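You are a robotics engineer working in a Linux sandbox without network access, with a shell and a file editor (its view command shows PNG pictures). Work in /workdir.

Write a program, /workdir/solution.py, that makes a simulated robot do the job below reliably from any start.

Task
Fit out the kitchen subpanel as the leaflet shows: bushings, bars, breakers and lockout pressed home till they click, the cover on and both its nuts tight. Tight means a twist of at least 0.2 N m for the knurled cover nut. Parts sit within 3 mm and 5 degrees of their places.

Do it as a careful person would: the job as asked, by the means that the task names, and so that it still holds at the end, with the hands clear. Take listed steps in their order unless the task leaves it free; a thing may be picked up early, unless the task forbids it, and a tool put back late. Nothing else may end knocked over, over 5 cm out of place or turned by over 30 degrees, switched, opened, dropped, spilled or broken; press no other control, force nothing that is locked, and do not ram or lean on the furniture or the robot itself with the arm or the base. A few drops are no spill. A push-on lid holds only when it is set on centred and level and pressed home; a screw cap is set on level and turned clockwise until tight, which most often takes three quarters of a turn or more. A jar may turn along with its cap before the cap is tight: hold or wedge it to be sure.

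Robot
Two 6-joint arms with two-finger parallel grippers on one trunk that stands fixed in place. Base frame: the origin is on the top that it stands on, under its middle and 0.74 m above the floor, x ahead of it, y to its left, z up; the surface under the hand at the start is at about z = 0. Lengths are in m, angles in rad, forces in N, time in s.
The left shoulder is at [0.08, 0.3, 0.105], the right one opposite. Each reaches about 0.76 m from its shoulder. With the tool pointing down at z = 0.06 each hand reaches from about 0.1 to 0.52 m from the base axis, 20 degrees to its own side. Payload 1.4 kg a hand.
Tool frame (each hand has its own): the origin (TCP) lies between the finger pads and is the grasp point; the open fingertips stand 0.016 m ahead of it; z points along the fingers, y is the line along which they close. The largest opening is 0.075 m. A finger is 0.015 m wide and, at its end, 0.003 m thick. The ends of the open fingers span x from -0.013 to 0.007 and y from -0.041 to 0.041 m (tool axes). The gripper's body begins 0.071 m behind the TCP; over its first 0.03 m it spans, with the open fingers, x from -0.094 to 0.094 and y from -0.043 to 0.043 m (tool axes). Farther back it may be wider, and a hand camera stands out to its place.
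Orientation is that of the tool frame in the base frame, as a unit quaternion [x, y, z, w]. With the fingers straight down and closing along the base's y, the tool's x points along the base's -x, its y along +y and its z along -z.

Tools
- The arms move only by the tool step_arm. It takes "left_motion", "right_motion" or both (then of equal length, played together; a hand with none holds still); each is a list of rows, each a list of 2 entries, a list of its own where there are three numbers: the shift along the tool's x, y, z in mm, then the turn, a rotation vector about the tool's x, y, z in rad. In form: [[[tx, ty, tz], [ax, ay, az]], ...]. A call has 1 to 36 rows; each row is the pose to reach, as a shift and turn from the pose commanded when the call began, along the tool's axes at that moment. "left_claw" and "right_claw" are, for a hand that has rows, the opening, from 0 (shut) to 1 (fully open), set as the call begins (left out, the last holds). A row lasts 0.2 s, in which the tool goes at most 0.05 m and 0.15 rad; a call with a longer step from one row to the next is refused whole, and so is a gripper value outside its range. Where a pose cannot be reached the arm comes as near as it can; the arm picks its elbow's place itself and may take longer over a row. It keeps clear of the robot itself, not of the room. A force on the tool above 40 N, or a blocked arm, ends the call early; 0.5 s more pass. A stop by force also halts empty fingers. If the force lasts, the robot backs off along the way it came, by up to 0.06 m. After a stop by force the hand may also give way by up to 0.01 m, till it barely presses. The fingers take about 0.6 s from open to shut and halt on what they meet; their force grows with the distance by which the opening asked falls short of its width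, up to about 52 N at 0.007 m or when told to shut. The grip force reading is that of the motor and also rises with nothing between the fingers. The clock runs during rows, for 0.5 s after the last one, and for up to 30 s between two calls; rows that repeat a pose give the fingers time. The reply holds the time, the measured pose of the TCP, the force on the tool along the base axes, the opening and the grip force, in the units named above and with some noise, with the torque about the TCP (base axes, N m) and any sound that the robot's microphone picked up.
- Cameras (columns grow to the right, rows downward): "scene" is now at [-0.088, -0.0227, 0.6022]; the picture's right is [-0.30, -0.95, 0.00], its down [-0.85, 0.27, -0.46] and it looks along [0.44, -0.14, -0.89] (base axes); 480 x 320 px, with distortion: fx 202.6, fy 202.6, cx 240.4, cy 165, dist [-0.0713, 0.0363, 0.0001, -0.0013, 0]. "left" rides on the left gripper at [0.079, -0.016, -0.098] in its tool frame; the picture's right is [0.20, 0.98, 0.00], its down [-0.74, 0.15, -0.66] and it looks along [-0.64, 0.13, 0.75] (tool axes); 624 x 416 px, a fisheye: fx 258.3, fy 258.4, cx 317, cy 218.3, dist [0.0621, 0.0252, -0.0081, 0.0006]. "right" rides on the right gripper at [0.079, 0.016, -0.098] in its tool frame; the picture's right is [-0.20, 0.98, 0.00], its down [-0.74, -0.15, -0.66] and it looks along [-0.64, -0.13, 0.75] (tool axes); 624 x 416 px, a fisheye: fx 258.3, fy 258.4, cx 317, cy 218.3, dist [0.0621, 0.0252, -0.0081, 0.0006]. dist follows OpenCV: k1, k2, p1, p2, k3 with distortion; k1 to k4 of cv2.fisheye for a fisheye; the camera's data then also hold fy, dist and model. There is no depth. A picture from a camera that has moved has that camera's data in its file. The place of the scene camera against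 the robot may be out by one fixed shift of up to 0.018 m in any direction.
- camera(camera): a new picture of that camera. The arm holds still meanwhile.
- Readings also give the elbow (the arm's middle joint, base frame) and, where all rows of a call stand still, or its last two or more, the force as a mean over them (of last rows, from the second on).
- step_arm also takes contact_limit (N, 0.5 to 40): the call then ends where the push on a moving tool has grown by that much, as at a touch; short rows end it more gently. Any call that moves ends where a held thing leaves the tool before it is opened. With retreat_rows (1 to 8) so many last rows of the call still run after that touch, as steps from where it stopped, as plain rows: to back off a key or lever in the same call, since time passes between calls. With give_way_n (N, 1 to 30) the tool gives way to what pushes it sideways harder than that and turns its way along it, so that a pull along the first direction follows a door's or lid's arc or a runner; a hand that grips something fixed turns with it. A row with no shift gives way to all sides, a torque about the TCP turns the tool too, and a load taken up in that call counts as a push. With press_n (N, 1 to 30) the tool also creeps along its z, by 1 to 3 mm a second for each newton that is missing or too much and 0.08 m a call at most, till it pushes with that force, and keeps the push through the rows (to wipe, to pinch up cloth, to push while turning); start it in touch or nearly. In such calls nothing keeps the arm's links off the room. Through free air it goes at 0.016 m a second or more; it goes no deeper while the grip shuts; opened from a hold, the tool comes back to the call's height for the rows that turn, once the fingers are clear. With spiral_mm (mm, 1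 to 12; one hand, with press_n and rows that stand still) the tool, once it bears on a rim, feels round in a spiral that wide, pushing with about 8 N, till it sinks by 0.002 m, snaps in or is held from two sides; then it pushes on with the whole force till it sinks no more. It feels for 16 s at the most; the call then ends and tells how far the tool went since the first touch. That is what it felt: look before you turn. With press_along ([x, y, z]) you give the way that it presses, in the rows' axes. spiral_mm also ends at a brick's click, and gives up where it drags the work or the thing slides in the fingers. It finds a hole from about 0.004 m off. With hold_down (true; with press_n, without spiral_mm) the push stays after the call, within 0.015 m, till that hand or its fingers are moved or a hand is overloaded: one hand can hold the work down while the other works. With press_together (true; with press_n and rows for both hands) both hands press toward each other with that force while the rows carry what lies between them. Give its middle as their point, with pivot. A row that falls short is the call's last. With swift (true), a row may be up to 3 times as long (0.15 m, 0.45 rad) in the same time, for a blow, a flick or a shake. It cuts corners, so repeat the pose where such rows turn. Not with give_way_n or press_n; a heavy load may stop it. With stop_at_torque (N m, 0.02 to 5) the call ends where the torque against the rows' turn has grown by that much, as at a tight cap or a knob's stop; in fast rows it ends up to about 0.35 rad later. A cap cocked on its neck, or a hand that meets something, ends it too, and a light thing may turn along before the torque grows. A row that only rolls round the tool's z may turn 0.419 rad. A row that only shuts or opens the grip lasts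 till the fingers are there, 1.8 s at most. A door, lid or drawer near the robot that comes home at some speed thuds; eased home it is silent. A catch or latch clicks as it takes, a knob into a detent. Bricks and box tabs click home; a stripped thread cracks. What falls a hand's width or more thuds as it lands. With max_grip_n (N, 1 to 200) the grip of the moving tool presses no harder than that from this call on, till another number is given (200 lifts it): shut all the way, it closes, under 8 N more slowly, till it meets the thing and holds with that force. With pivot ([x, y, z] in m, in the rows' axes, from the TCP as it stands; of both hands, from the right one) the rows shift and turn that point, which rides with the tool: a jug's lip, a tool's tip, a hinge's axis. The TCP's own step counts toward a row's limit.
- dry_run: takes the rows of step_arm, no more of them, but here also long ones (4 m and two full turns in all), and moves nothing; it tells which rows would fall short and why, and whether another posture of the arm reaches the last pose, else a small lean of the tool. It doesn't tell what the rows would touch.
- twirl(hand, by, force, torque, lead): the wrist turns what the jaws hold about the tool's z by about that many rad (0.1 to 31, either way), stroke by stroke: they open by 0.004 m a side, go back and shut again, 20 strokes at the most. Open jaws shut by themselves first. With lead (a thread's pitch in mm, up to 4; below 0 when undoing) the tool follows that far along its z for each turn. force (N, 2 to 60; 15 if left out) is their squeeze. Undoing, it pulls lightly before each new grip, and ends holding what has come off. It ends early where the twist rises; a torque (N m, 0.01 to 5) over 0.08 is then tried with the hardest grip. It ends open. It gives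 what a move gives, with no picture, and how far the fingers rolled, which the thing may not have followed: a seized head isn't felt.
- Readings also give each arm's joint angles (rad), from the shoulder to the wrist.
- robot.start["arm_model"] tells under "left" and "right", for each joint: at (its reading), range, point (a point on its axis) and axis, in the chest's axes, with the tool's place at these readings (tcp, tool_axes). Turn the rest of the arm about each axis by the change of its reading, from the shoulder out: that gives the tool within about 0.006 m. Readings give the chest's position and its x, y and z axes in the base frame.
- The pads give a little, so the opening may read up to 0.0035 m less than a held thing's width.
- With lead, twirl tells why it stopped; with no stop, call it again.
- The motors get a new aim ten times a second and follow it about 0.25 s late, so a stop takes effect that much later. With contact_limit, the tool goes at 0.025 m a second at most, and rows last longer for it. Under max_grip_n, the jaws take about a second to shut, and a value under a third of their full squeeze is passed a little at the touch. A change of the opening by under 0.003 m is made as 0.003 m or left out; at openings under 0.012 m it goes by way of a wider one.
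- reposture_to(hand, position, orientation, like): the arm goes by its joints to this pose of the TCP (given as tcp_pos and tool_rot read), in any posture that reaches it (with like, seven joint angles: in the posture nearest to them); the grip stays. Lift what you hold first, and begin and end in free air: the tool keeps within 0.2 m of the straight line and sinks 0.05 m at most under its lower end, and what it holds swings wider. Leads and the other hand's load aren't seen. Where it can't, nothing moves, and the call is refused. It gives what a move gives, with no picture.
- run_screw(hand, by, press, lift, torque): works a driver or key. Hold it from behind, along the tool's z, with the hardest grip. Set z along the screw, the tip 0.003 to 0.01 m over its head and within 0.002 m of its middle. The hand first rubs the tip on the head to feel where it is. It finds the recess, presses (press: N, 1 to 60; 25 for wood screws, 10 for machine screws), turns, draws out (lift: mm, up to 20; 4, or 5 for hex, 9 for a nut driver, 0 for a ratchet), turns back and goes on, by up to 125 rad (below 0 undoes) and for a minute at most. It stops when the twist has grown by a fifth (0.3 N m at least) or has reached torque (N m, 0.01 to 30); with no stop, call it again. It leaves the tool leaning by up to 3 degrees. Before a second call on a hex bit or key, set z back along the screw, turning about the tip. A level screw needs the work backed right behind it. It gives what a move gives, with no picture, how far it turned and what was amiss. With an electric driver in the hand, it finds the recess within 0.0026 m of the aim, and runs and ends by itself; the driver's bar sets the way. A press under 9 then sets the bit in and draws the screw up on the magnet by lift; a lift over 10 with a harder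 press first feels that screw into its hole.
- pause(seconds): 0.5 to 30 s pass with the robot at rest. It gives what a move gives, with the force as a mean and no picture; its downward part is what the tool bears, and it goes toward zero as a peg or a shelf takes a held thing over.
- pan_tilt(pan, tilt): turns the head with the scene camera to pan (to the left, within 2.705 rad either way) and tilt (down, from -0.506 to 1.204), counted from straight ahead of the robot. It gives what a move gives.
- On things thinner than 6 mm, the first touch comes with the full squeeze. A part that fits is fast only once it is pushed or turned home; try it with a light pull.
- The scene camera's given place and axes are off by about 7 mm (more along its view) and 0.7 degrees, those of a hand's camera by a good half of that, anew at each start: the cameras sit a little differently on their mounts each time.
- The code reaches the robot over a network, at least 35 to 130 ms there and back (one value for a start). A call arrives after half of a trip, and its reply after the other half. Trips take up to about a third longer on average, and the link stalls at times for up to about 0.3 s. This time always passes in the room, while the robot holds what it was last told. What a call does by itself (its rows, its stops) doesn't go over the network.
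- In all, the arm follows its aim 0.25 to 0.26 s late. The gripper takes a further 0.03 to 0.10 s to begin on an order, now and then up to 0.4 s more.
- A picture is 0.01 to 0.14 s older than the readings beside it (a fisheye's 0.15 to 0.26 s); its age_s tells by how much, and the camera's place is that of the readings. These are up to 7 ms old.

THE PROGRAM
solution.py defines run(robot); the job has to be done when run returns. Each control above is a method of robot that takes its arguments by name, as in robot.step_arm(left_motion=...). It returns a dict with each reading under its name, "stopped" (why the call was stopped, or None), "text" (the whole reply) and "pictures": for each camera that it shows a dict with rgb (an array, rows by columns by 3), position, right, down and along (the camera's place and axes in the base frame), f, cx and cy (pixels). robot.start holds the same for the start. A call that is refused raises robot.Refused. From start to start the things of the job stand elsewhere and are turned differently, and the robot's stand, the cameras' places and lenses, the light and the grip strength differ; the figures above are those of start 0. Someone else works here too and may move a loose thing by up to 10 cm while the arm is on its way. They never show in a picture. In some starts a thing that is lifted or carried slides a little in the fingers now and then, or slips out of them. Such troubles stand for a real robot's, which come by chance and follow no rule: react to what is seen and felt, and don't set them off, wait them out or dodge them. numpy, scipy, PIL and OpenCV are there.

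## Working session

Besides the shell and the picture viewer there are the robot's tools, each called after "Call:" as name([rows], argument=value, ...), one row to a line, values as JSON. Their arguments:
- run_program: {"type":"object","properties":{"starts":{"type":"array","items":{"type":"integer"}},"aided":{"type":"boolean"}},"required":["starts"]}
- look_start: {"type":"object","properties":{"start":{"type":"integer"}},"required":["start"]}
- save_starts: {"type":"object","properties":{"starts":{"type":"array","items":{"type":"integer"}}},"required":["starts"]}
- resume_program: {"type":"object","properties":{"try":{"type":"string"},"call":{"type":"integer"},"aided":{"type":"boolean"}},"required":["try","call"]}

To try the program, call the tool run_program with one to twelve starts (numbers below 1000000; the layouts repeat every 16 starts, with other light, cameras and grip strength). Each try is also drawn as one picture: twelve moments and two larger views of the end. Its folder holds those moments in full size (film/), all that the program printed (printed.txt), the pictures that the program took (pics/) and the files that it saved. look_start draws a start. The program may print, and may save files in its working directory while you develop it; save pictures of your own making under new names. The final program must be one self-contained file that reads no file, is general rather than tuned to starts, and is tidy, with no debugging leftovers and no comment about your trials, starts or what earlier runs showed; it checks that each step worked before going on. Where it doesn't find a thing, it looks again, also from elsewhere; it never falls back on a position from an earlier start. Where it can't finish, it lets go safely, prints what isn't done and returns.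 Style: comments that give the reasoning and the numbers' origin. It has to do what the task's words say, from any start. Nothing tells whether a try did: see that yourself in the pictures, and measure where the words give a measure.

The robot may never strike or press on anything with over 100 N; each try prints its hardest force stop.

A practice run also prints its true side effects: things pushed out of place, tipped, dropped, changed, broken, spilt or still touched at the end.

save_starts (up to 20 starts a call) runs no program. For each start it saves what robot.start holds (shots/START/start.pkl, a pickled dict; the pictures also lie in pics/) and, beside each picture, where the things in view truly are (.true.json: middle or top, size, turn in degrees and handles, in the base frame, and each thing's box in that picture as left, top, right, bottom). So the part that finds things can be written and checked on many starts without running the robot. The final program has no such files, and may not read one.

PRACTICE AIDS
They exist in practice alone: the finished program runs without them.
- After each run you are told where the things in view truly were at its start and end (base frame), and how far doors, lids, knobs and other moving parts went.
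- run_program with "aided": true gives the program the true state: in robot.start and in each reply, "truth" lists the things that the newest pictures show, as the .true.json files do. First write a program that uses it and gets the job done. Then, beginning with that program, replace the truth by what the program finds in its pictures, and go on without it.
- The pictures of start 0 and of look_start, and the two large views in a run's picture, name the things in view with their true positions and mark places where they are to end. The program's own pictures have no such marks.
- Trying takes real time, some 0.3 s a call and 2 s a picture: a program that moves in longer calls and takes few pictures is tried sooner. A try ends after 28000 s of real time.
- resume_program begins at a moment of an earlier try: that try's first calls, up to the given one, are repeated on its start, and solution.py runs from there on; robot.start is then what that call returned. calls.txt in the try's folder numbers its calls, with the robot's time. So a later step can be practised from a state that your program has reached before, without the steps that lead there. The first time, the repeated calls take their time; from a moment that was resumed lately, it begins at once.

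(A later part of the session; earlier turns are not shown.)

Call:
run_program(starts=[7,6,3,12])

```text
start 7: the program ran to its end; ended at 50 s after 34 calls; force stops 0; side effects: none; picture: runs/007_start7/film.png
truly, at the start (base frame, m): subpanel cover middle [0.287, 0.161, 0.015], turned -79.0 degrees; cable bushing middle [0.187, -0.324, 0.011], turned -74.0 degrees; cable bushing middle [0.144, -0.463, 0.011], turned -127.0 degrees; cable bushing middle [0.209, -0.536, 0.011], turned -109.0 degrees; cable bushing middle [0.146, -0.598, 0.011], turned -80.0 degrees; white neutral bar middle [0.459, 0.027, 0.011], turned -112.0 degrees; green ground bar middle [0.537, 0.121, 0.011], turned -69.0 degrees; wide main breaker middle [0.453, -0.392, 0.034], turned -79.0 degrees; yellow topped breaker middle [0.336, -0.531, 0.034], turned -101.0 degrees; blue topped breaker middle [0.328, -0.377, 0.034], turned -58.0 degrees; white topped breaker middle [0.455, -0.598, 0.034], turned -87.0 degrees; yellow topped breaker middle [0.47, -0.458, 0.034], turned -87.0 degrees; yellow topped breaker middle [0.433, -0.53, 0.034], turned -83.0 degrees; blue topped breaker middle [0.376, -0.47, 0.034], turned -95.0 degrees; knurled cover nut middle [0.595, -0.028, 0.007], turned -122.0 degrees; knurled cover nut middle [0.572, 0.05, 0.007], turned -102.0 degrees
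truly, at the end (base frame, m): subpanel cover middle [0.287, 0.161, 0.015], turned -79.0 degrees; cable bushing middle [0.187, -0.324, 0.011], turned -74.0 degrees; cable bushing middle [0.144, -0.463, 0.011], turned -127.0 degrees; cable bushing middle [0.209, -0.536, 0.011], turned -109.0 degrees; cable bushing middle [0.146, -0.598, 0.011], turned -80.0 degrees; white neutral bar middle [0.459, 0.027, 0.011], turned -112.0 degrees; green ground bar middle [0.537, 0.121, 0.011], turned -69.0 degrees; wide main breaker middle [0.453, -0.392, 0.034], turned -79.0 degrees; yellow topped breaker middle [0.336, -0.531, 0.034], turned -101.0 degrees; blue topped breaker middle [0.328, -0.377, 0.034], turned -58.0 degrees; white topped breaker middle [0.455, -0.598, 0.034], turned -87.0 degrees; yellow topped breaker middle [0.47, -0.458, 0.034], turned -87.0 degrees; yellow topped breaker middle [0.433, -0.53, 0.034], turned -83.0 degrees; blue topped breaker middle [0.376, -0.47, 0.034], turned -95.0 degrees; knurled cover nut middle [0.595, -0.028, 0.007], turned -122.0 degrees; knurled cover nut middle [0.572, 0.05, 0.007], turned -102.0 degrees

start 6: the program ran to its end; ended at 53 s after 34 calls; force stops 0; side effects: none; picture: runs/007_start6/film.png
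truly, at the start (base frame, m): subpanel cover middle [0.214, -0.046, 0.015], turned -114.0 degrees; cable bushing middle [0.225, -0.486, 0.011], turned -91.0 degrees; cable bushing middle [0.181, -0.55, 0.011], turned -91.0 degrees; cable bushing middle [0.144, -0.624, 0.011], turned -125.0 degrees; cable bushing middle [0.222, -0.72, 0.011], turned -72.0 degrees; white neutral bar middle [0.537, -0.105, 0.011], turned -87.0 degrees; green ground bar middle [0.424, 0.114, 0.011], turned -73.0 degrees; wide main breaker middle [0.425, -0.501, 0.034], turned -102.0 degrees; yellow topped breaker middle [0.327, -0.629, 0.034], turned -87.0 degrees; blue topped breaker middle [0.321, -0.517, 0.034], turned -89.0 degrees; white topped breaker middle [0.423, -0.717, 0.034], turned -101.0 degrees; yellow topped breaker middle [0.424, -0.614, 0.034], turned -97.0 degrees; yellow topped breaker middle [0.316, -0.683, 0.034], turned -91.0 degrees; blue topped breaker middle [0.332, -0.567, 0.034], turned -88.0 degrees; knurled cover nut middle [0.456, -0.164, 0.007], turned -78.0 degrees; knurled cover nut middle [0.596, -0.024, 0.007], turned -129.0 degrees
truly, at the end (base frame, m): subpanel cover middle [0.214, -0.046, 0.015], turned -114.0 degrees; cable bushing middle [0.225, -0.486, 0.011], turned -91.0 degrees; cable bushing middle [0.181, -0.55, 0.011], turned -91.0 degrees; cable bushing middle [0.144, -0.624, 0.011], turned -125.0 degrees; cable bushing middle [0.222, -0.72, 0.011], turned -72.0 degrees; white neutral bar middle [0.537, -0.105, 0.011], turned -87.0 degrees; green ground bar middle [0.424, 0.114, 0.011], turned -73.0 degrees; wide main breaker middle [0.425, -0.501, 0.034], turned -102.0 degrees; yellow topped breaker middle [0.327, -0.629,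 0.034], turned -87.0 degrees; blue topped breaker middle [0.321, -0.517, 0.034], turned -89.0 degrees; white topped breaker middle [0.423, -0.717, 0.034], turned -101.0 degrees; yellow topped breaker middle [0.424, -0.614, 0.034], turned -97.0 degrees; yellow topped breaker middle [0.316, -0.683, 0.034], turned -91.0 degrees; blue topped breaker middle [0.332, -0.567, 0.034], turned -88.0 degrees; knurled cover nut middle [0.456, -0.164, 0.007], turned -78.0 degrees; knurled cover nut middle [0.596, -0.024, 0.007], turned -129.0 degrees

start 3: the program ran to its end; ended at 52 s after 34 calls; force stops 0; side effects: none; picture: runs/007_start3/film.png
truly, at the start (base frame, m): subpanel cover middle [0.279, 0.16, 0.015], turned -79.0 degrees; cable bushing middle [0.199, -0.358, 0.011], turned -83.0 degrees; cable bushing middle [0.172, -0.46, 0.011], turned -80.0 degrees; cable bushing middle [0.241, -0.462, 0.011], turned -70.0 degrees; cable bushing middle [0.17, -0.535, 0.011], turned -72.0 degrees; white neutral bar middle [0.456, -0.031, 0.011], turned -124.0 degrees; green ground bar middle [0.46, 0.202, 0.011], turned -90.0 degrees; wide main breaker middle [0.471, -0.376, 0.034], turned -97.0 degrees; yellow topped breaker middle [0.323, -0.524, 0.034], turned -87.0 degrees; blue topped breaker middle [0.351, -0.394, 0.034], turned -115.0 degrees; white topped breaker middle [0.418, -0.603, 0.034], turned -129.0 degrees; yellow topped breaker middle [0.476, -0.479, 0.034], turned -66.0 degrees; yellow topped breaker middle [0.322, -0.596, 0.034], turned -89.0 degrees; blue topped breaker middle [0.338, -0.449, 0.034], turned -91.0 degrees; knurled cover nut middle [0.554, 0.054, 0.007], turned -120.0 degrees; knurled cover nut middle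 [0.649, 0.005, 0.007], turned -60.0 degrees
truly, at the end (base frame, m): subpanel cover middle [0.279, 0.16, 0.015], turned -79.0 degrees; cable bushing middle [0.199, -0.358, 0.011], turned -83.0 degrees; cable bushing middle [0.172, -0.46, 0.011], turned -80.0 degrees; cable bushing middle [0.241, -0.462, 0.011], turned -70.0 degrees; cable bushing middle [0.17, -0.535, 0.011], turned -72.0 degrees; white neutral bar middle [0.456, -0.031, 0.011], turned -124.0 degrees; green ground bar middle [0.46, 0.202, 0.011], turned -90.0 degrees; wide main breaker middle [0.471, -0.376, 0.034], turned -97.0 degrees; yellow topped breaker middle [0.323, -0.524, 0.034], turned -87.0 degrees; blue topped breaker middle [0.351, -0.394, 0.034], turned -115.0 degrees; white topped breaker middle [0.418, -0.603, 0.034], turned -129.0 degrees; yellow topped breaker middle [0.476, -0.479, 0.034], turned -66.0 degrees; yellow topped breaker middle [0.322, -0.596, 0.034], turned -89.0 degrees; blue topped breaker middle [0.338, -0.449, 0.034], turned -91.0 degrees; knurled cover nut middle [0.554, 0.054, 0.007], turned -120.0 degrees; knurled cover nut middle [0.649, 0.005, 0.007], turned -60.0 degrees

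start 12: the program ran to its end; ended at 52 s after 34 calls; force stops 0; side effects: none; picture: runs/007_start12/film.png
truly, at the start (base frame, m): subpanel cover middle [0.273, 0.156, 0.015], turned -92.0 degrees; cable bushing middle [0.212, -0.356, 0.011], turned -84.0 degrees; cable bushing middle [0.167, -0.427, 0.011], turned -66.0 degrees; cable bushing middle [0.121, -0.5, 0.011], turned -59.0 degrees; cable bushing middle [0.297, -0.642, 0.011], turned -66.0 degrees; white neutral bar middle [0.428, 0.112, 0.011], turned -74.0 degrees; green ground bar middle [0.448, 0.22, 0.011], turned -57.0 degrees; wide main breaker middle [0.434, -0.409, 0.034], turned -96.0 degrees; yellow topped breaker middle [0.325, -0.534, 0.034], turned -101.0 degrees; blue topped breaker middle [0.335, -0.421, 0.034], turned -74.0 degrees; white topped breaker middle [0.513, -0.577, 0.034], turned -76.0 degrees; yellow topped breaker middle [0.444, -0.49, 0.034], turned -98.0 degrees; yellow topped breaker middle [0.356, -0.59, 0.034], turned -92.0 degrees; blue topped breaker middle [0.336, -0.484, 0.034], turned -87.0 degrees; knurled cover nut middle [0.432, 0.025, 0.007], turned -81.0 degrees; knurled cover nut middle [0.677, 0.02, 0.007], turned -124.0 degrees
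truly, at the end (base frame, m): subpanel cover middle [0.273, 0.156, 0.015], turned -92.0 degrees; cable bushing middle [0.212, -0.356, 0.011], turned -84.0 degrees; cable bushing middle [0.167, -0.427, 0.011], turned -66.0 degrees; cable bushing middle [0.121, -0.5, 0.011], turned -59.0 degrees; cable bushing middle [0.297, -0.642, 0.011], turned -66.0 degrees; white neutral bar middle [0.428, 0.112, 0.011], turned -74.0 degrees; green ground bar middle [0.448, 0.22, 0.011], turned -57.0 degrees; wide main breaker middle [0.434, -0.409, 0.034], turned -96.0 degrees; yellow topped breaker middle [0.325, -0.534, 0.034], turned -101.0 degrees; blue topped breaker middle [0.335, -0.421, 0.034], turned -74.0 degrees; white topped breaker middle [0.513, -0.577, 0.034], turned -76.0 degrees; yellow topped breaker middle [0.444, -0.49, 0.034], turned -98.0 degrees; yellow topped breaker middle [0.356, -0.59, 0.034], turned -92.0 degrees; blue topped breaker middle [0.336, -0.484, 0.034], turned -87.0 degrees; knurled cover nut middle [0.432, 0.025, 0.007], turned -81.0 degrees; knurled cover nut middle [0.677, 0.02, 0.007], turned -124.0 degrees
```

```bash
cd /workdir; for s in 7 6 3 12; do cat runs/007_start$s/dev.txt; ls -l --time-style=full-iso runs/007_start$s/{dev.txt,log.pkl} | cut -c30-; done; ls runs/007_start7
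```

```text
[0s p0 m0] right fingers 0.8125
[4s p0 m1]   note right None ["right joints allow a turn about the tool's z of: [1.571, -2.793]"]
[4s p1 m1] right 0 0.76 787 [ 21.374 -15.98    0.931  -0.807  -1.378  -0.345]
[9s p1 m2]   note right None ["right joints allow a turn about the tool's z of: [3.316, -0.873]"]
[9s p2 m2] right 1 0.75 756 [ 2.063 -0.681 -0.146  0.075 -0.799 -0.188]
[12s p2 m3]   note right None ["right joints allow a turn about the tool's z of: [2.793, -1.745]"]
[12s p3 m3] right 2 0.68 770 [ 0.8    1.254 -1.944  0.012  0.048 -0.113]
[16s p3 m4]   note right None ["right joints allow a turn about the tool's z of: [0.873, -3.316]"]
[16s p4 m4] right 3 0.79 897 [-1.575 -0.278 -0.712 -0.451  0.167  0.003]
[16s p4 m4] no way right 4 None
[16s p4 m4] [ 0.135 -0.065  0.118 -0.421  0.619 -0.003 -0.202 -0.252 -0.417 -0.213 -0.606  0.472 -0.105 -0.48  -0.461 -0.397  0.456  0.57  -0.31 ]
[18s p4 m5]   note right None ["right joints allow a turn about the tool's z of: [1.92, -1.92]"]
[21s p5 m6]   note right None ["right joints allow a turn about the tool's z of: [2.094, -2.094]"]
[23s p6 m7]   note right None ["right joints allow a turn about the tool's z of: [2.094, -2.094]"]
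[25s p7 m8]   note right None ["right joints allow a turn about the tool's z of: [2.094, -2.094]"]
[27s p8 m9]   note right None ["right joints allow a turn about the tool's z of: [2.094, -2.094]"]
[27s p9 m9] left fingers 0.921875
[31s p9 m10]   note left None ["left joints allow a turn about the tool's z of: [2.269, -1.92]"]
[31s p10 m10] left 0 0.68 766 [ 14.426 -35.28   15.248  -4.063  -0.455   0.52 ]
[34s p10 m11]   note left None ["left joints allow a turn about the tool's z of: [1.222, -0.524]"]
[34s p11 m11] left 1 0.68 863 [ 1.259 -0.013  0.394  0.062 -0.064  0.137]
[38s p11 m12]   note left None ["left joints allow a turn about the tool's z of: [0.524, -1.047]"]
[38s p12 m12] left 2 0.74 844 [-0.48  -1.847  1.485  0.18  -0.074  0.263]
[41s p12 m13]   note left None ["left joints allow a turn about the tool's z of: [2.443, -1.745]"]
[41s p13 m13] left 3 0.6 378 [-12.065   4.041   5.263   0.043   0.705  -1.46 ]
[41s p13 m13] [ 0.123 -0.239 -0.298 -1.365  0.317 -0.53   0.602  0.36   0.5    1.305 -0.554  0.461 -0.61  -0.626 -1.312  1.815  0.36   0.067 -0.855]
[44s p13 m14]   note left None ["left joints allow a turn about the tool's z of: [2.094, -1.92]"]
[46s p14 m15]   note left None ["left joints allow a turn about the tool's z of: [2.269, -1.92]"]
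[48s p15 m16]   note left None ["left joints allow a turn about the tool's z of: [2.269, -1.92]"]
[50s p16 m17]   note left None ["left joints allow a turn about the tool's z of: [2.793, -1.571]"]
2671 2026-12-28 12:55:53.564653569 +0000 runs/007_start7/dev.txt
7622 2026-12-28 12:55:54.848653615 +0000 runs/007_start7/log.pkl
[0s p0 m0] right fingers 0.8671875
[5s p0 m1]   note right None ["right joints allow a turn about the tool's z of: [1.92, -2.443]"]
[5s p1 m1] right 0 0.72 767 [ 31.128 -20.543  -2.135  -1.534   1.308   1.539]
[10s p1 m2]   note right None ["right joints allow a turn about the tool's z of: [3.84, -0.524]"]
[10s p2 m2] right 1 0.74 736 [ 1.69  -1.905  0.375 -0.588 -0.771 -0.213]
[13s p2 m3]   note right None ["right joints allow a turn about the tool's z of: [2.967, -1.047]"]
[13s p3 m3] right 2 0.64 790 [ 2.335  1.899 -2.388 -0.552  0.291 -0.335]
[17s p3 m4]   note right None ["right joints allow a turn about the tool's z of: [1.396, -2.967]"]
[17s p4 m4] right 3 0.79 885 [-0.092  1.187 -1.021  0.111  0.169  0.102]
[17s p4 m4] no way right 4 None
[17s p4 m4] [-0.375  0.083  0.119  0.276  0.694 -0.19  -0.098 -0.554 -0.128  0.434 -1.876  0.776 -0.054 -0.571 -0.307 -0.868 -1.502  0.23   0.254]
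[19s p4 m5]   note right None ["right joints allow a turn about the tool's z of: [2.269, -2.269]"]
[21s p5 m6]   note right None ["right joints allow a turn about the tool's z of: [2.094, -2.094]"]
[24s p6 m7]   note right None ["right joints allow a turn about the tool's z of: [2.094, -2.094]"]
[26s p7 m8]   note right None ["right joints allow a turn about the tool's z of: [2.094, -2.094]"]
[28s p8 m9]   note right None ["right joints allow a turn about the tool's z of: [2.094, -2.269]"]
[28s p9 m9] left fingers 0.921875
[32s p9 m10]   note left None ["left joints allow a turn about the tool's z of: [2.269, -1.92]"]
[32s p10 m10] left 0 0.74 732 [38.63  -9.7    1.415  0.545  0.068  0.872]
[36s p10 m11]   note left None ["left joints allow a turn about the tool's z of: [1.222, -2.793]"]
[36s p11 m11] left 1 0.69 801 [ 1.711 -0.302 -1.372  0.085 -0.037  0.105]
[40s p11 m12]   note left None ["left joints allow a turn about the tool's z of: [3.142, -1.047]"]
[40s p12 m12] left 2 0.68 749 [-2.352  1.012  2.271 -0.137  0.639  0.111]
[43s p12 m13]   note left None ["left joints allow a turn about the tool's z of: [2.269, -1.745]"]
[43s p13 m13] left 3 0.59 487 [-6.748  2.397  2.156 -0.298  0.78  -0.582]
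[43s p13 m13] [-0.42  -0.765  0.35  -0.028  0.049  0.062  1.113  0.013  0.581  1.255 -1.53   0.988 -0.393  0.572  0.029  0.788 -1.101 -0.004 -0.247]
[46s p13 m14]   note left None ["left joints allow a turn about the tool's z of: [2.094, -2.094]"]
[48s p14 m15]   note left None ["left joints allow a turn about the tool's z of: [2.094, -1.92]"]
[50s p15 m16]   note left None ["left joints allow a turn about the tool's z of: [2.269, -1.92]"]
[53s p16 m17]   note left None ["left joints allow a turn about the tool's z of: [2.618, -1.571]"]
2666 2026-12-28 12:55:57.704653720 +0000 runs/007_start6/dev.txt
7622 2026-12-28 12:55:58.929642283 +0000 runs/007_start6/log.pkl
[0s p0 m0] right fingers 0.875
[5s p0 m1]   note right None ["right joints allow a turn about the tool's z of: [1.571, -2.793]"]
[5s p1 m1] right 0 0.79 830 [ 10.842 -36.999  -3.536  -2.905   3.009   1.038]
[9s p1 m2]   note right None ["right joints allow a turn about the tool's z of: [3.316, -0.873]"]
[9s p2 m2] right 1 0.8 737 [ 0.702 -2.373  0.56  -0.562 -0.626 -0.113]
[13s p2 m3]   note right None ["right joints allow a turn about the tool's z of: [2.793, -1.571]"]
[13s p3 m3] right 2 0.69 775 [ 0.337  3.26  -2.575  0.098  0.322  0.134]
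[17s p3 m4]   note right None ["right joints allow a turn about the tool's z of: [1.047, -3.316]"]
[17s p4 m4] right 3 0.83 880 [-0.89   1.345 -0.274 -0.002  0.064  0.065]
[17s p4 m4] no way right 4 None
[17s p4 m4] [ 0.03  -0.03   0.406  1.14   0.606 -0.426 -0.243 -0.421 -0.309 -0.02  -1.492  0.858 -0.19  -0.767 -0.387 -1.203 -0.461 -0.358 -0.334]
[19s p4 m5]   note right None ["right joints allow a turn about the tool's z of: [1.745, -1.571]"]
[22s p5 m6]   note right None ["right joints allow a turn about the tool's z of: [2.094, -2.094]"]
[24s p6 m7]   note right None ["right joints allow a turn about the tool's z of: [2.094, -2.094]"]
[26s p7 m8]   note right None ["right joints allow a turn about the tool's z of: [2.094, -2.094]"]
[28s p8 m9]   note right None ["right joints allow a turn about the tool's z of: [2.094, -2.094]"]
[28s p9 m9] left fingers 0.90625
[32s p9 m10]   note left None ["left joints allow a turn about the tool's z of: [2.094, -2.094]"]
[32s p10 m10] left 0 0.45 638 [ 16.574 -60.831  16.88   -2.112  -5.886   0.414]
[35s p10 m11]   note left None ["left joints allow a turn about the tool's z of: [1.222, -2.967]"]
[35s p11 m11] left 1 0.18 871 [ 5.891 -4.417  1.338 -3.866  3.742 -2.314]
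[39s p11 m12]   note left None ["left joints allow a turn about the tool's z of: [2.967, -1.047]"]
[39s p12 m12] left 2 0.15 864 [ 2.373 -6.425 -8.475 -5.838  1.122 -4.017]
[42s p12 m13]   note left None ["left joints allow a turn about the tool's z of: [2.443, -1.745]"]
[42s p13 m13] left 3 0.26 294 [11.262  6.039 15.261 -2.629 -0.113  3.313]
[42s p13 m13] [ 0.     0.     0.     0.     0.     0.     0.     0.     0.     0.     0.     0.     0.     0.086 -0.34  -1.647  0.008  0.216  0.119]
[46s p13 m14]   note left None ["left joints allow a turn about the tool's z of: [2.094, -2.094]"]
[48s p14 m15]   note left None ["left joints allow a turn about the tool's z of: [2.094, -1.92]"]
[50s p15 m16]   note left None ["left joints allow a turn about the tool's z of: [2.269, -1.92]"]
[52s p16 m17]   note left None ["left joints allow a turn about the tool's z of: [2.618, -1.571]"]
2667 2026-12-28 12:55:54.348653597 +0000 runs/007_start3/dev.txt
7622 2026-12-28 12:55:55.628653644 +0000 runs/007_start3/log.pkl
[0s p0 m0] right fingers 0.84375
[5s p0 m1]   note right None ["right joints allow a turn about the tool's z of: [1.571, -2.618]"]
[5s p1 m1] right 0 0.78 863 [-1.125  8.834 -3.028  0.312  1.886 -3.106]
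[9s p1 m2]   note right None ["right joints allow a turn about the tool's z of: [3.316, -1.047]"]
[9s p2 m2] right 1 0.81 816 [ 1.02  -0.741 -0.326 -0.014 -0.419  0.088]
[13s p2 m3]   note right None ["right joints allow a turn about the tool's z of: [2.443, -1.92]"]
[13s p3 m3] right 2 0.64 799 [-0.214  1.397 -0.45   0.191  0.695 -0.504]
[17s p3 m4]   note right None ["right joints allow a turn about the tool's z of: [0.873, -3.316]"]
[17s p4 m4] right 3 0.8 908 [-0.133  1.567 -0.34   0.063  0.093  0.126]
[17s p4 m4] no way right 4 None
[17s p4 m4] [-0.29  -0.066  0.288  0.385 -0.387  1.494 -0.013 -0.434  0.074  0.069 -0.712 -0.3   -0.015  0.434 -0.535 -0.018 -0.185  0.496 -0.31 ]
[19s p4 m5]   note right None ["right joints allow a turn about the tool's z of: [1.222, -1.745]"]
[21s p5 m6]   note right None ["right joints allow a turn about the tool's z of: [1.92, -2.269]"]
[23s p6 m7]   note right None ["right joints allow a turn about the tool's z of: [1.92, -2.269]"]
[25s p7 m8]   note right None ["right joints allow a turn about the tool's z of: [1.92, -2.269]"]
[28s p8 m9]   note right None ["right joints allow a turn about the tool's z of: [1.92, -2.269]"]
[28s p9 m9] left fingers 0.9609375
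[32s p9 m10]   note left None ["left joints allow a turn about the tool's z of: [2.094, -1.92]"]
[32s p10 m10] left 0 0.68 843 [ 1.352  4.811  8.017 -3.001  1.61   0.923]
[35s p10 m11]   note left None ["left joints allow a turn about the tool's z of: [1.222, -2.967]"]
[35s p11 m11] left 1 0.73 799 [ 0.817  0.58  -0.09   0.066 -0.167  0.308]
[39s p11 m12]   note left None ["left joints allow a turn about the tool's z of: [2.967, -1.047]"]
[39s p12 m12] left 2 0.77 840 [-0.302  0.117 -0.928  0.266  0.082  0.351]
[43s p12 m13]   note left None ["left joints allow a turn about the tool's z of: [2.443, -1.745]"]
[43s p13 m13] left 3 0.59 328 [-11.457   2.726   2.935  -0.028   1.197  -0.799]
[43s p13 m13] [-0.36  -0.505 -0.358 -0.87   1.014 -0.403  1.378  1.099  1.988  2.192 -0.043 -0.883 -0.572  0.671 -0.586 -1.017  0.033  0.467  0.293]
[46s p13 m14]   note left None ["left joints allow a turn about the tool's z of: [2.094, -2.094]"]
[48s p14 m15]   note left None ["left joints allow a turn about the tool's z of: [2.094, -1.92]"]
[50s p15 m16]   note left None ["left joints allow a turn about the tool's z of: [2.269, -1.92]"]
[52s p16 m17]   note left None ["left joints allow a turn about the tool's z of: [2.618, -1.745]"]
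2659 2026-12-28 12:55:53.828653578 +0000 runs/007_start12/dev.txt
7622 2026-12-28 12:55:55.388653635 +0000 runs/007_start12/log.pkl
calls.txt
dev.txt
film
film.png
log.pkl
mov.pkl
pics
printed.txt
solution.py
start.pkl
```

```bash
cd /workdir && ls -la . src dev runs && wc -l src/*.py && cat src/a_geom.py src/b_shapes.py
```

```text
.:
total 96
drwxr-xr-x 10 agent agent  4096 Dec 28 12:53 .
drwxr-xr-x 22 root  root   4096 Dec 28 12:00 ..
drwxr-xr-x  2 agent agent  4096 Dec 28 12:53 __pycache__
drwxr-xr-x  2 agent agent  4096 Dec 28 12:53 dev
drwxr-xr-x  2 agent agent  4096 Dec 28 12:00 pics
drwxr-xr-x 11 agent agent  4096 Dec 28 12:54 runs
drwxr-xr-x 18 agent agent  4096 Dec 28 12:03 shots
-rw-r--r--  1 agent agent 55579 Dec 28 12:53 solution.py
drwxr-xr-x  2 agent agent  4096 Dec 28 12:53 src
drwxr-xr-x  3 agent agent  4096 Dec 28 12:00 start0
drwxr-xr-x  2 agent agent  4096 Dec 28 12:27 tmp

dev:
total 120
drwxr-xr-x  2 agent agent 4096 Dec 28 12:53 .
drwxr-xr-x 10 agent agent 4096 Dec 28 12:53 ..
-rw-r--r--  1 agent agent 2157 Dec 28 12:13 ba.py
-rw-r--r--  1 agent agent 1809 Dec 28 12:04 base0.py
-rw-r--r--  1 agent agent 2296 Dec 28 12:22 base1.py
-rwxr-xr-x  1 agent agent  153 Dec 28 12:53 build.sh
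-rw-r--r--  1 agent agent 1802 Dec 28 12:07 cam.py
-rw-r--r--  1 agent agent 1379 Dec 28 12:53 devlog.py
-rw-r--r--  1 agent agent  693 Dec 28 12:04 e1.py
-rw-r--r--  1 agent agent  451 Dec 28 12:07 e2.py
-rw-r--r--  1 agent agent 2092 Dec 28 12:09 e3.py
-rw-r--r--  1 agent agent 1754 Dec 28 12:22 e4.py
-rw-r--r--  1 agent agent 2311 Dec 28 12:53 e5.py
-rw-r--r--  1 agent agent 2559 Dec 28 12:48 fitfinger.py
-rw-r--r--  1 agent agent 5513 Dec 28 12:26 fitgeo.py
-rw-r--r--  1 agent agent 4495 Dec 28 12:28 fitgeo2.py
-rw-r--r--  1 agent agent  852 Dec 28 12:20 geo.py
-rw-r--r--  1 agent agent 1593 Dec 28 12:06 kin.py
-rw-r--r--  1 agent agent 2039 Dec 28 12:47 lib.py
-rw-r--r--  1 agent agent 2951 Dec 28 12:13 sfm.py
-rw-r--r--  1 agent agent 6362 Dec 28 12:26 shapes_dev.py
-rw-r--r--  1 agent agent  861 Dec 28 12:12 show.py
-rw-r--r--  1 agent agent 1377 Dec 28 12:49 t1.py
-rw-r--r--  1 agent agent 2374 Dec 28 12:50 t2.py
-rw-r--r--  1 agent agent 1031 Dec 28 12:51 t3.py
-rw-r--r--  1 agent agent 1119 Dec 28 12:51 t4.py
-rw-r--r--  1 agent agent  696 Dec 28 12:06 tile.py

runs:
total 44
drwxr-xr-x 11 agent agent 4096 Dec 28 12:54 .
drwxr-xr-x 10 agent agent 4096 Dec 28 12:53 ..
drwxr-xr-x  3 agent agent 4096 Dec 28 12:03 002_start1
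drwxr-xr-x  4 agent agent 4096 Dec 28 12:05 003_start0
drwxr-xr-x  4 agent agent 4096 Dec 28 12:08 004_start0
drwxr-xr-x  4 agent agent 4096 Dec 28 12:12 005_start0
drwxr-xr-x  4 agent agent 4096 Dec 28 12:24 006_start0
drwxr-xr-x  4 agent agent 4096 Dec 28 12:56 007_start12
drwxr-xr-x  4 agent agent 4096 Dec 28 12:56 007_start3
drwxr-xr-x  4 agent agent 4096 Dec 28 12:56 007_start6
drwxr-xr-x  4 agent agent 4096 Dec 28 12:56 007_start7

src:
total 76
drwxr-xr-x  2 agent agent  4096 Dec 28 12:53 .
drwxr-xr-x 10 agent agent  4096 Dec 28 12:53 ..
-rw-r--r--  1 agent agent  4132 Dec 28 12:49 a_geom.py
-rw-r--r--  1 agent agent  9861 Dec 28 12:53 b_shapes.py
-rw-r--r--  1 agent agent  7941 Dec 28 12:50 c_vision.py
-rw-r--r--  1 agent agent  8577 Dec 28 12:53 c_vision2.py
-rw-r--r--  1 agent agent 10124 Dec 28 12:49 d_body.py
-rw-r--r--  1 agent agent  7076 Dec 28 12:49 e_arm.py
-rw-r--r--  1 agent agent  4178 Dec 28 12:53 f_route.py
  148 src/a_geom.py
  172 src/b_shapes.py
  154 src/c_vision.py
  142 src/c_vision2.py
  188 src/d_body.py
  149 src/e_arm.py
   90 src/f_route.py
 1043 total
import copy
import itertools
import math
from collections import namedtuple

import cv2
import numpy as np
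from scipy.optimize import least_squares
from scipy.spatial.transform import Rotation

MM = 1e-3
DEG = np.pi / 180
UP = np.array([0.0, 0.0, 1.0])


# ----------------------------------------------------------------------------
# Poses: 4 x 4 matrices.  A "twist" is a shift and a rotation vector.
# ----------------------------------------------------------------------------

def rot(v):
    return cv2.Rodrigues(np.asarray(v, float).reshape(3, 1))[0]


def rotvec(R):
    return Rotation.from_matrix(R).as_rotvec()


def pose(p=(0, 0, 0), R=None):
    T = np.eye(4)
    T[:3, 3] = p
    if R is not None:
        T[:3, :3] = R
    return T


def flat(x, y, yaw=0.0, z=0.0):
    """The pose of a thing that stands upright."""
    return pose((x, y, z), rot(UP * yaw))


def inv(T):
    return pose(-T[:3, :3].T @ T[:3, 3], T[:3, :3].T)


def apply(T, X):
    return np.asarray(X, float) @ T[:3, :3].T + T[:3, 3]


def moved(T, twist):
    """T shifted and turned along and about its own axes."""
    return T @ pose(twist[:3], rot(twist[3:]))


def twist_to(A, B):
    """The twist that moves A to B."""
    D = inv(A) @ B
    return np.r_[D[:3, 3], rotvec(D[:3, :3])]


def shifted(T, d):
    """T shifted along the outer frame's axes."""
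    return pose(T[:3, 3] + d, T[:3, :3])


def raised(T, h):
    return shifted(T, UP * h)


def blend(A, B, f):
    return moved(A, f * twist_to(A, B))


def yaw_of(T):
    return np.arctan2(T[1, 0] - T[0, 1], T[0, 0] + T[1, 1])


def tilt_of(T):
    return np.arccos(np.clip(T[2, 2], -1, 1))


def wrap(a, period=2 * np.pi):
    return (a + period / 2) % period - period / 2


def unit(v):
    return v / (np.linalg.norm(v, axis=-1, keepdims=True) + 1e-12)


def norm(v):
    return float(np.linalg.norm(v))


def hand_down(yaw, lean=(0.0, 0.0)):
    """The tool's axes: fingers down, the camera looking toward `yaw`, then the
    fingertips swung by the angle |lean| toward the level direction `lean`."""
    return rot((lean[1], -lean[0], 0)) @ rot(UP * yaw) @ np.diag([-1.0, 1.0, -1.0])


class Lens:
    """Between a camera's own axes (right, down, along) and its pixels."""

    def __init__(self, pic):
        self.f = np.array([pic["f"], pic.get("fy", pic["f"])], float)
        self.c = np.array([pic["cx"], pic["cy"]], float)
        self.k = np.array(pic["dist"], float)
        self.fisheye = pic["model"] == "fisheye"
        self.size = pic["rgb"].shape[1::-1]

    def _stretch(self, t):
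        k, t2 = self.k, t * t
        return 1 + t2 * (k[0] + t2 * (k[1] + t2 * (k[2] + t2 * k[3])))

    def _distort(self, xy):
        k, x, y = self.k, xy[..., 0], xy[..., 1]
        r2 = x * x + y * y
        g = 1 + r2 * (k[0] + r2 * (k[1] + r2 * k[4]))
        return np.stack([x * g + 2 * k[2] * x * y + k[3] * (r2 + 2 * x * x),
                         y * g + 2 * k[3] * x * y + k[2] * (r2 + 2 * y * y)], -1)

    def pixel(self, X):
        if not self.fisheye:
            return self._distort(X[..., :2] / np.maximum(X[..., 2:], 1e-3)) * self.f + self.c
        r = np.hypot(X[..., 0], X[..., 1]) + 1e-12
        t = np.arctan2(r, X[..., 2])
        return X[..., :2] * (t * self._stretch(t) / r)[..., None] * self.f + self.c

    def ray(self, uv):
        d = (np.asarray(uv, float) - self.c) / self.f
        if not self.fisheye:
            xy = d
            for _ in range(12):
                xy = xy + d - self._distort(xy)
            return unit(np.concatenate([xy, np.ones_like(xy[..., :1])], -1))
        r = np.hypot(d[..., 0], d[..., 1]) + 1e-12
        t = r
        for _ in range(8):
            t = r / self._stretch(t)
        return np.concatenate([d * (np.sin(t) / r)[..., None], np.cos(t)[..., None]], -1)

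    def slope(self, X):
        """d pixel / d X, n x 2 x 3."""
        uv = self.pixel(X)
        return np.stack([(self.pixel(X + 1e-6 * e) - uv) / 1e-6 for e in np.eye(3)], -1)


def camera_place(pic):
    u, _, vt = np.linalg.svd(np.array([pic["right"], pic["down"], pic["along"]], float).T)
    return pose(pic["position"], u @ vt)


# ----------------------------------------------------------------------------
# The things as blocks and upright discs.  Sizes are in mm, measured from many
# hand-camera pictures of the parts.  Each thing's origin is the middle of its
# foot, and its axes are those of the box once it is fitted: x to the back,
# y to the left.
# ----------------------------------------------------------------------------

# How the hand cameras show an upward face of each material (sRGB).
COLOURS = dict(wood=(135, 115, 88), grey=(83, 81, 75), lid=(126, 124, 117), black=(44, 41, 38),
               white=(163, 154, 140), steel=(111, 106, 95), hole=(23, 19, 13), copper=(103, 56, 32),
               green=(44, 96, 50), yellow=(174, 137, 32), blue=(49, 74, 128), orange=(170, 82, 37),
               bore=(53, 23, 10), red=(161, 51, 43), brass=(126, 87, 30), paper=(191, 181, 164),
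               card=(107, 100, 87), label=(205, 173, 40))
SHADE = np.array([-0.4, 0.0, 0.0])  # the light comes from above: upright faces are a third darker


def tint(rgb):
    """Log brightness and two log colour ratios; a shadow changes only the first."""
    r, g, b = np.moveaxis(np.log(np.asarray(rgb, np.float32) + 12), -1, 0)
    return np.stack([(r + g + b) / 3, 1.5 * (r - g), 1.2 * ((r + g) / 2 - b)], -1)


Solid = namedtuple("Solid", "round colour lo hi sharp")  # sharp: its edges show well enough to fit


def block(colour, x, y, z, sharp=True):
    """x, y and z are ranges; one number h stands for -h to h."""
    lo, hi = np.array([sorted(r) if np.ndim(r) else (-r, r) for r in (x, y, z)], float).T * MM
    return Solid(False, colour, lo, hi, sharp)


def disc(colour, x, y, r, z, sharp=True):
    return block(colour, (x - r, x + r), (y - r, y + r), z, sharp)._replace(round=True)


def frame(colour, x, y, wall, z):
    """Four walls inside the ranges x and y."""
    return [block(colour, (x[0], x[0] + wall), y, z), block(colour, (x[1] - wall, x[1]), y, z),
            block(colour, x, (y[0], y[0] + wall), z), block(colour, x, (y[1] - wall, y[1]), z)]


class Shape:
    """Solids, with points along their edges to look for in a picture.
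    With `slant`, the whole leans back by that much x for each z."""

    def __init__(self, solids, spacing=2.5 * MM, slant=0.0):
        self.solids = solids
        self.lean, self.unlean = (np.eye(3) + np.outer(UP, (s, 0, 0)) for s in (slant, -slant))
        self.round = np.array([s.round for s in solids])
        self.lo, self.hi = np.array([s.lo for s in solids]), np.array([s.hi for s in solids])
        self.tint = tint([COLOURS[s.colour] for s in solids])
        lo, hi = (self.lo @ self.lean).min(0), (self.hi @ self.lean).max(0)
        self.middle, self.half, self.radius = (lo + hi) / 2, (hi - lo) / 2, norm(hi - lo) / 2
        self.fixed_edges = [(P @ self.lean, unit(D @ self.lean), np.full(len(P), k))
                            for k, s in enumerate(solids) if s.sharp for P, D in self._edges_of(s, spacing)]

    @staticmethod
    def _edges_of(s, spacing):
        size, middle = s.hi - s.lo, (s.lo + s.hi) / 2
        printed = size[2] < 0.5 * MM
        if s.round:
            a = np.linspace(0, 2 * np.pi, max(16, int(4 * size[0] / spacing)), endpoint=False)
            out, along = np.c_[np.cos(a), np.sin(a), 0 * a], np.c_[-np.sin(a), np.cos(a), 0 * a]
            for end in (1,) if printed else (-1, 1):
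                yield middle + (out + end * UP) * size / 2, along
            return
        for axis in range(3):
            n = int((size[axis] - 2 * MM) / spacing)  # corners are blurred: keep 1 mm from them
            along = np.eye(3)[axis]
            for signs in itertools.product((-1, 1), (1,) if printed else (-1, 1)) if n > 0 else ():
                steps = ((np.arange(n) + 0.5) / n - 0.5) * (size[axis] - 2 * MM)
                yield middle + np.insert(signs, axis, 0) * size / 2 + np.outer(steps, along), np.tile(along, (n, 1))

    def edges(self, eye):
        """Points, their directions and their solids, with the discs' outlines as seen from eye."""
        parts = list(self.fixed_edges)
        for k, s in enumerate(self.solids):
            if s.round and s.sharp and s.hi[2] - s.lo[2] > 4 * MM:
                middle, r = (s.lo + s.hi)[:2] / 2, (s.hi[0] - s.lo[0]) / 2
                v = eye[:2] - middle
                z = s.lo[2] + (s.hi[2] - s.lo[2]) * np.array([0.2, 0.4, 0.6, 0.8])
                for a in np.arctan2(v[1], v[0]) + np.array([-1, 1]) * np.arccos(min(1, r / norm(v))):
                    xy = middle + r * np.array([np.cos(a), np.sin(a)])
                    parts.append((np.c_[np.tile(xy, (4, 1)), z], np.tile(UP, (4, 1)), np.full(4, k)))
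        return [np.concatenate(column) for column in zip(*parts)]

    def cast(self, eye, rays):
        """Where rays first hit: the distance, the solid and the axis of the face."""
        eye, rays = eye @ self.unlean, rays @ self.unlean + 1e-12
        best, solid, face = np.full(len(rays), np.inf), np.zeros(len(rays), int), np.zeros(len(rays), int)
        per = np.ascontiguousarray(1 / rays.T)
        level = (rays[:, :2] ** 2).sum(1)
        for k, s in enumerate(self.solids):
            a, b = (s.lo - eye)[:, None] * per, (s.hi - eye)[:, None] * per
            near, far = np.minimum(a, b), np.maximum(a, b)
            if s.round:
                c, r = ((s.lo + s.hi) / 2 - eye)[:2], (s.hi[0] - s.lo[0]) / 2
                ahead = rays[:, :2] @ c
                square = ahead ** 2 - level * (c @ c - r * r)
                root = np.sqrt(np.maximum(square, 0))
                near[:2], far[:2] = np.where(square > 0, (ahead - root) / level, np.inf), (ahead + root) / level
            t = near.max(0)
            hit = (t < far.min(0)) & (t > 0) & (t < best)
            best[hit], solid[hit], face[hit] = t[hit], k, near[:, hit].argmax(0)
        return best, solid, face

    def distance(self, points):
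        """From each point to the nearest solid; below zero inside one."""
        out = np.abs((points @ self.unlean)[:, None] - (self.lo + self.hi) / 2)
        over = out - (self.hi - self.lo) / 2
        if self.round.any():
            rim = np.hypot(out[:, self.round, 0], out[:, self.round, 1]) - (self.hi - self.lo)[self.round, 0] / 2
            over[:, self.round, 0], over[:, self.round, 1] = rim, -1.0
        over[..., 0] /= norm(self.lean[2])
        return (np.linalg.norm(np.maximum(over, 0), axis=2) + np.minimum(over.max(2), 0)).min(1)


FLOOR, RIM, STUD_TOP = 16.0, 62.0, 76.0
HOLES = [(-68.0, y) for y in (90.0, 30.0, -30.0, -90.0)]
HOLDERS = dict(neutral=(-30.0, 52.0), ground=(-30.0, -52.0))
STUDS = [(-30.0, 119.0), (-30.0, -119.0)]
RAIL_X, RAIL_FLOOR, PITCH = 45.0, 19.5, 28.0


def box_solids():
    solids = [block("grey", 100, 135, (13, FLOOR))] + frame("grey", (-100, 100), (-135, 135), 3, (13, RIM))
    solids += [block("wood", x, 159, (0, 12), sharp=False) for x in ((-46, -17), (57, 86))]
    solids += [disc("hole", x, y, 11.1, (FLOOR, FLOOR + 0.05)) for x, y in HOLES]
    for colour, (x, y) in zip(("white", "green"), HOLDERS.values()):
        solids += frame(colour, (x - 11.2, x + 11.2), (y - 44.2, y + 44.2), 4, (FLOOR, 25))
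        solids += [block(colour, (x - 10, x + 10), (y - 43, y + 43), (FLOOR, 17), sharp=False)]
    for x, y in STUDS:
        solids += [disc("grey", x, y, 6.6, (FLOOR, RIM)), disc("white", x, y, 3, (RIM, STUD_TOP))]
    solids += [block("black", (2, 88), 112, (FLOOR, RAIL_FLOOR), sharp=False),
               block("black", (2, 6), 116.5, (FLOOR, 31)), block("black", (84, 88), 116.5, (FLOOR, 31), sharp=False),
               block("copper", (47, 69.4), 106.4, (RAIL_FLOOR, RAIL_FLOOR + 0.3))]
    solids += [block("black", (3, 87), (k * PITCH - 1, k * PITCH + 1), (FLOOR, 27)) for k in (-4, -3, -2, -1, 0, 1, 2, 4)]
    return solids


def breaker_solids(body, top, half, handle, screws):
    return [block(body, 37.8, half, (0, 40)), block(top, 23, half, (40, 56)),
            block("black", (-14.1, -5.8), handle, (56, 67))] + [disc("steel", -30.5, y, 4.3, (40, 40.4)) for y in screws]


def bar_solids(colour):
    return [block(colour, 7, 40, (0, 12.8)), block("steel", 5.2, 37.8, (12.8, 21.6))]


SHAPES = {kind: Shape(solids) for kind, solids in dict(
    bushing=[disc("orange", 0, 0, 9.7, (0, 10.5)), disc("orange", 0, 0, 15, (10.5, 21.3)),
             disc("bore", 0, 0, 7.7, (21.3, 21.35))],
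    neutral=bar_solids("white"), ground=bar_solids("green"),
    main=breaker_solids("black", "black", 26.3, 19.5, (-14, 14)),
    yellow=breaker_solids("black", "yellow", 12.4, 5.7, (0,)),
    blue=breaker_solids("black", "blue", 12.4, 5.7, (0,)),
    white=breaker_solids("white", "white", 12.4, 5.7, (0,)),
    cover=[block("lid", (-105, 20), 140, (0, 3)), block("lid", (69.4, 105), 140, (0, 3)),
           block("lid", (20, 69.4), (112.4, 140), (0, 3)), block("lid", (20, 69.4), (-140, -112.4), (0, 3)),
           block("black", (-19.7, -6.5), 34.3, (3, 30)), block("label", (-81.7, -53.9), 40, (3, 3.1)),
           block("white", (73.7, 83.2), 110, (3, 3.1))] + [disc("hole", x, y, 3.8, (3, 3.05)) for x, y in STUDS],
    nut=[disc("brass", 0, 0, 12.9, (0, 13.7)), disc("bore", 0, 0, 2.8, (13.7, 13.75))],
    lockout=[block("red", 8, 23.4, (0, 20))]).items()}
SHAPES["box"] = Shape(box_solids(), 4 * MM)
# The leaflet stands on a plate, its origin in the middle of its lower edge, with a prop behind it.
SHAPES["leaflet"] = Shape([block("paper", (0, 3), 210, (0, 259)), block("card", (3, 190), 210, (0, 2)),
                           block("card", (3, 90), 160, (2, 130), sharp=False)], 8 * MM, slant=0.52)
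# The robot's own feet: the head's mast, and each arm's plate and pedestal.
SHAPES["mast"] = Shape([disc("grey", -30, 0, 55, (0, 600), sharp=False)])
SHAPES["pedestal"] = Shape([block("black", 32, 102, (0, 5), sharp=False), disc("black", 0, 0, 48, (0, 150), sharp=False)])
```

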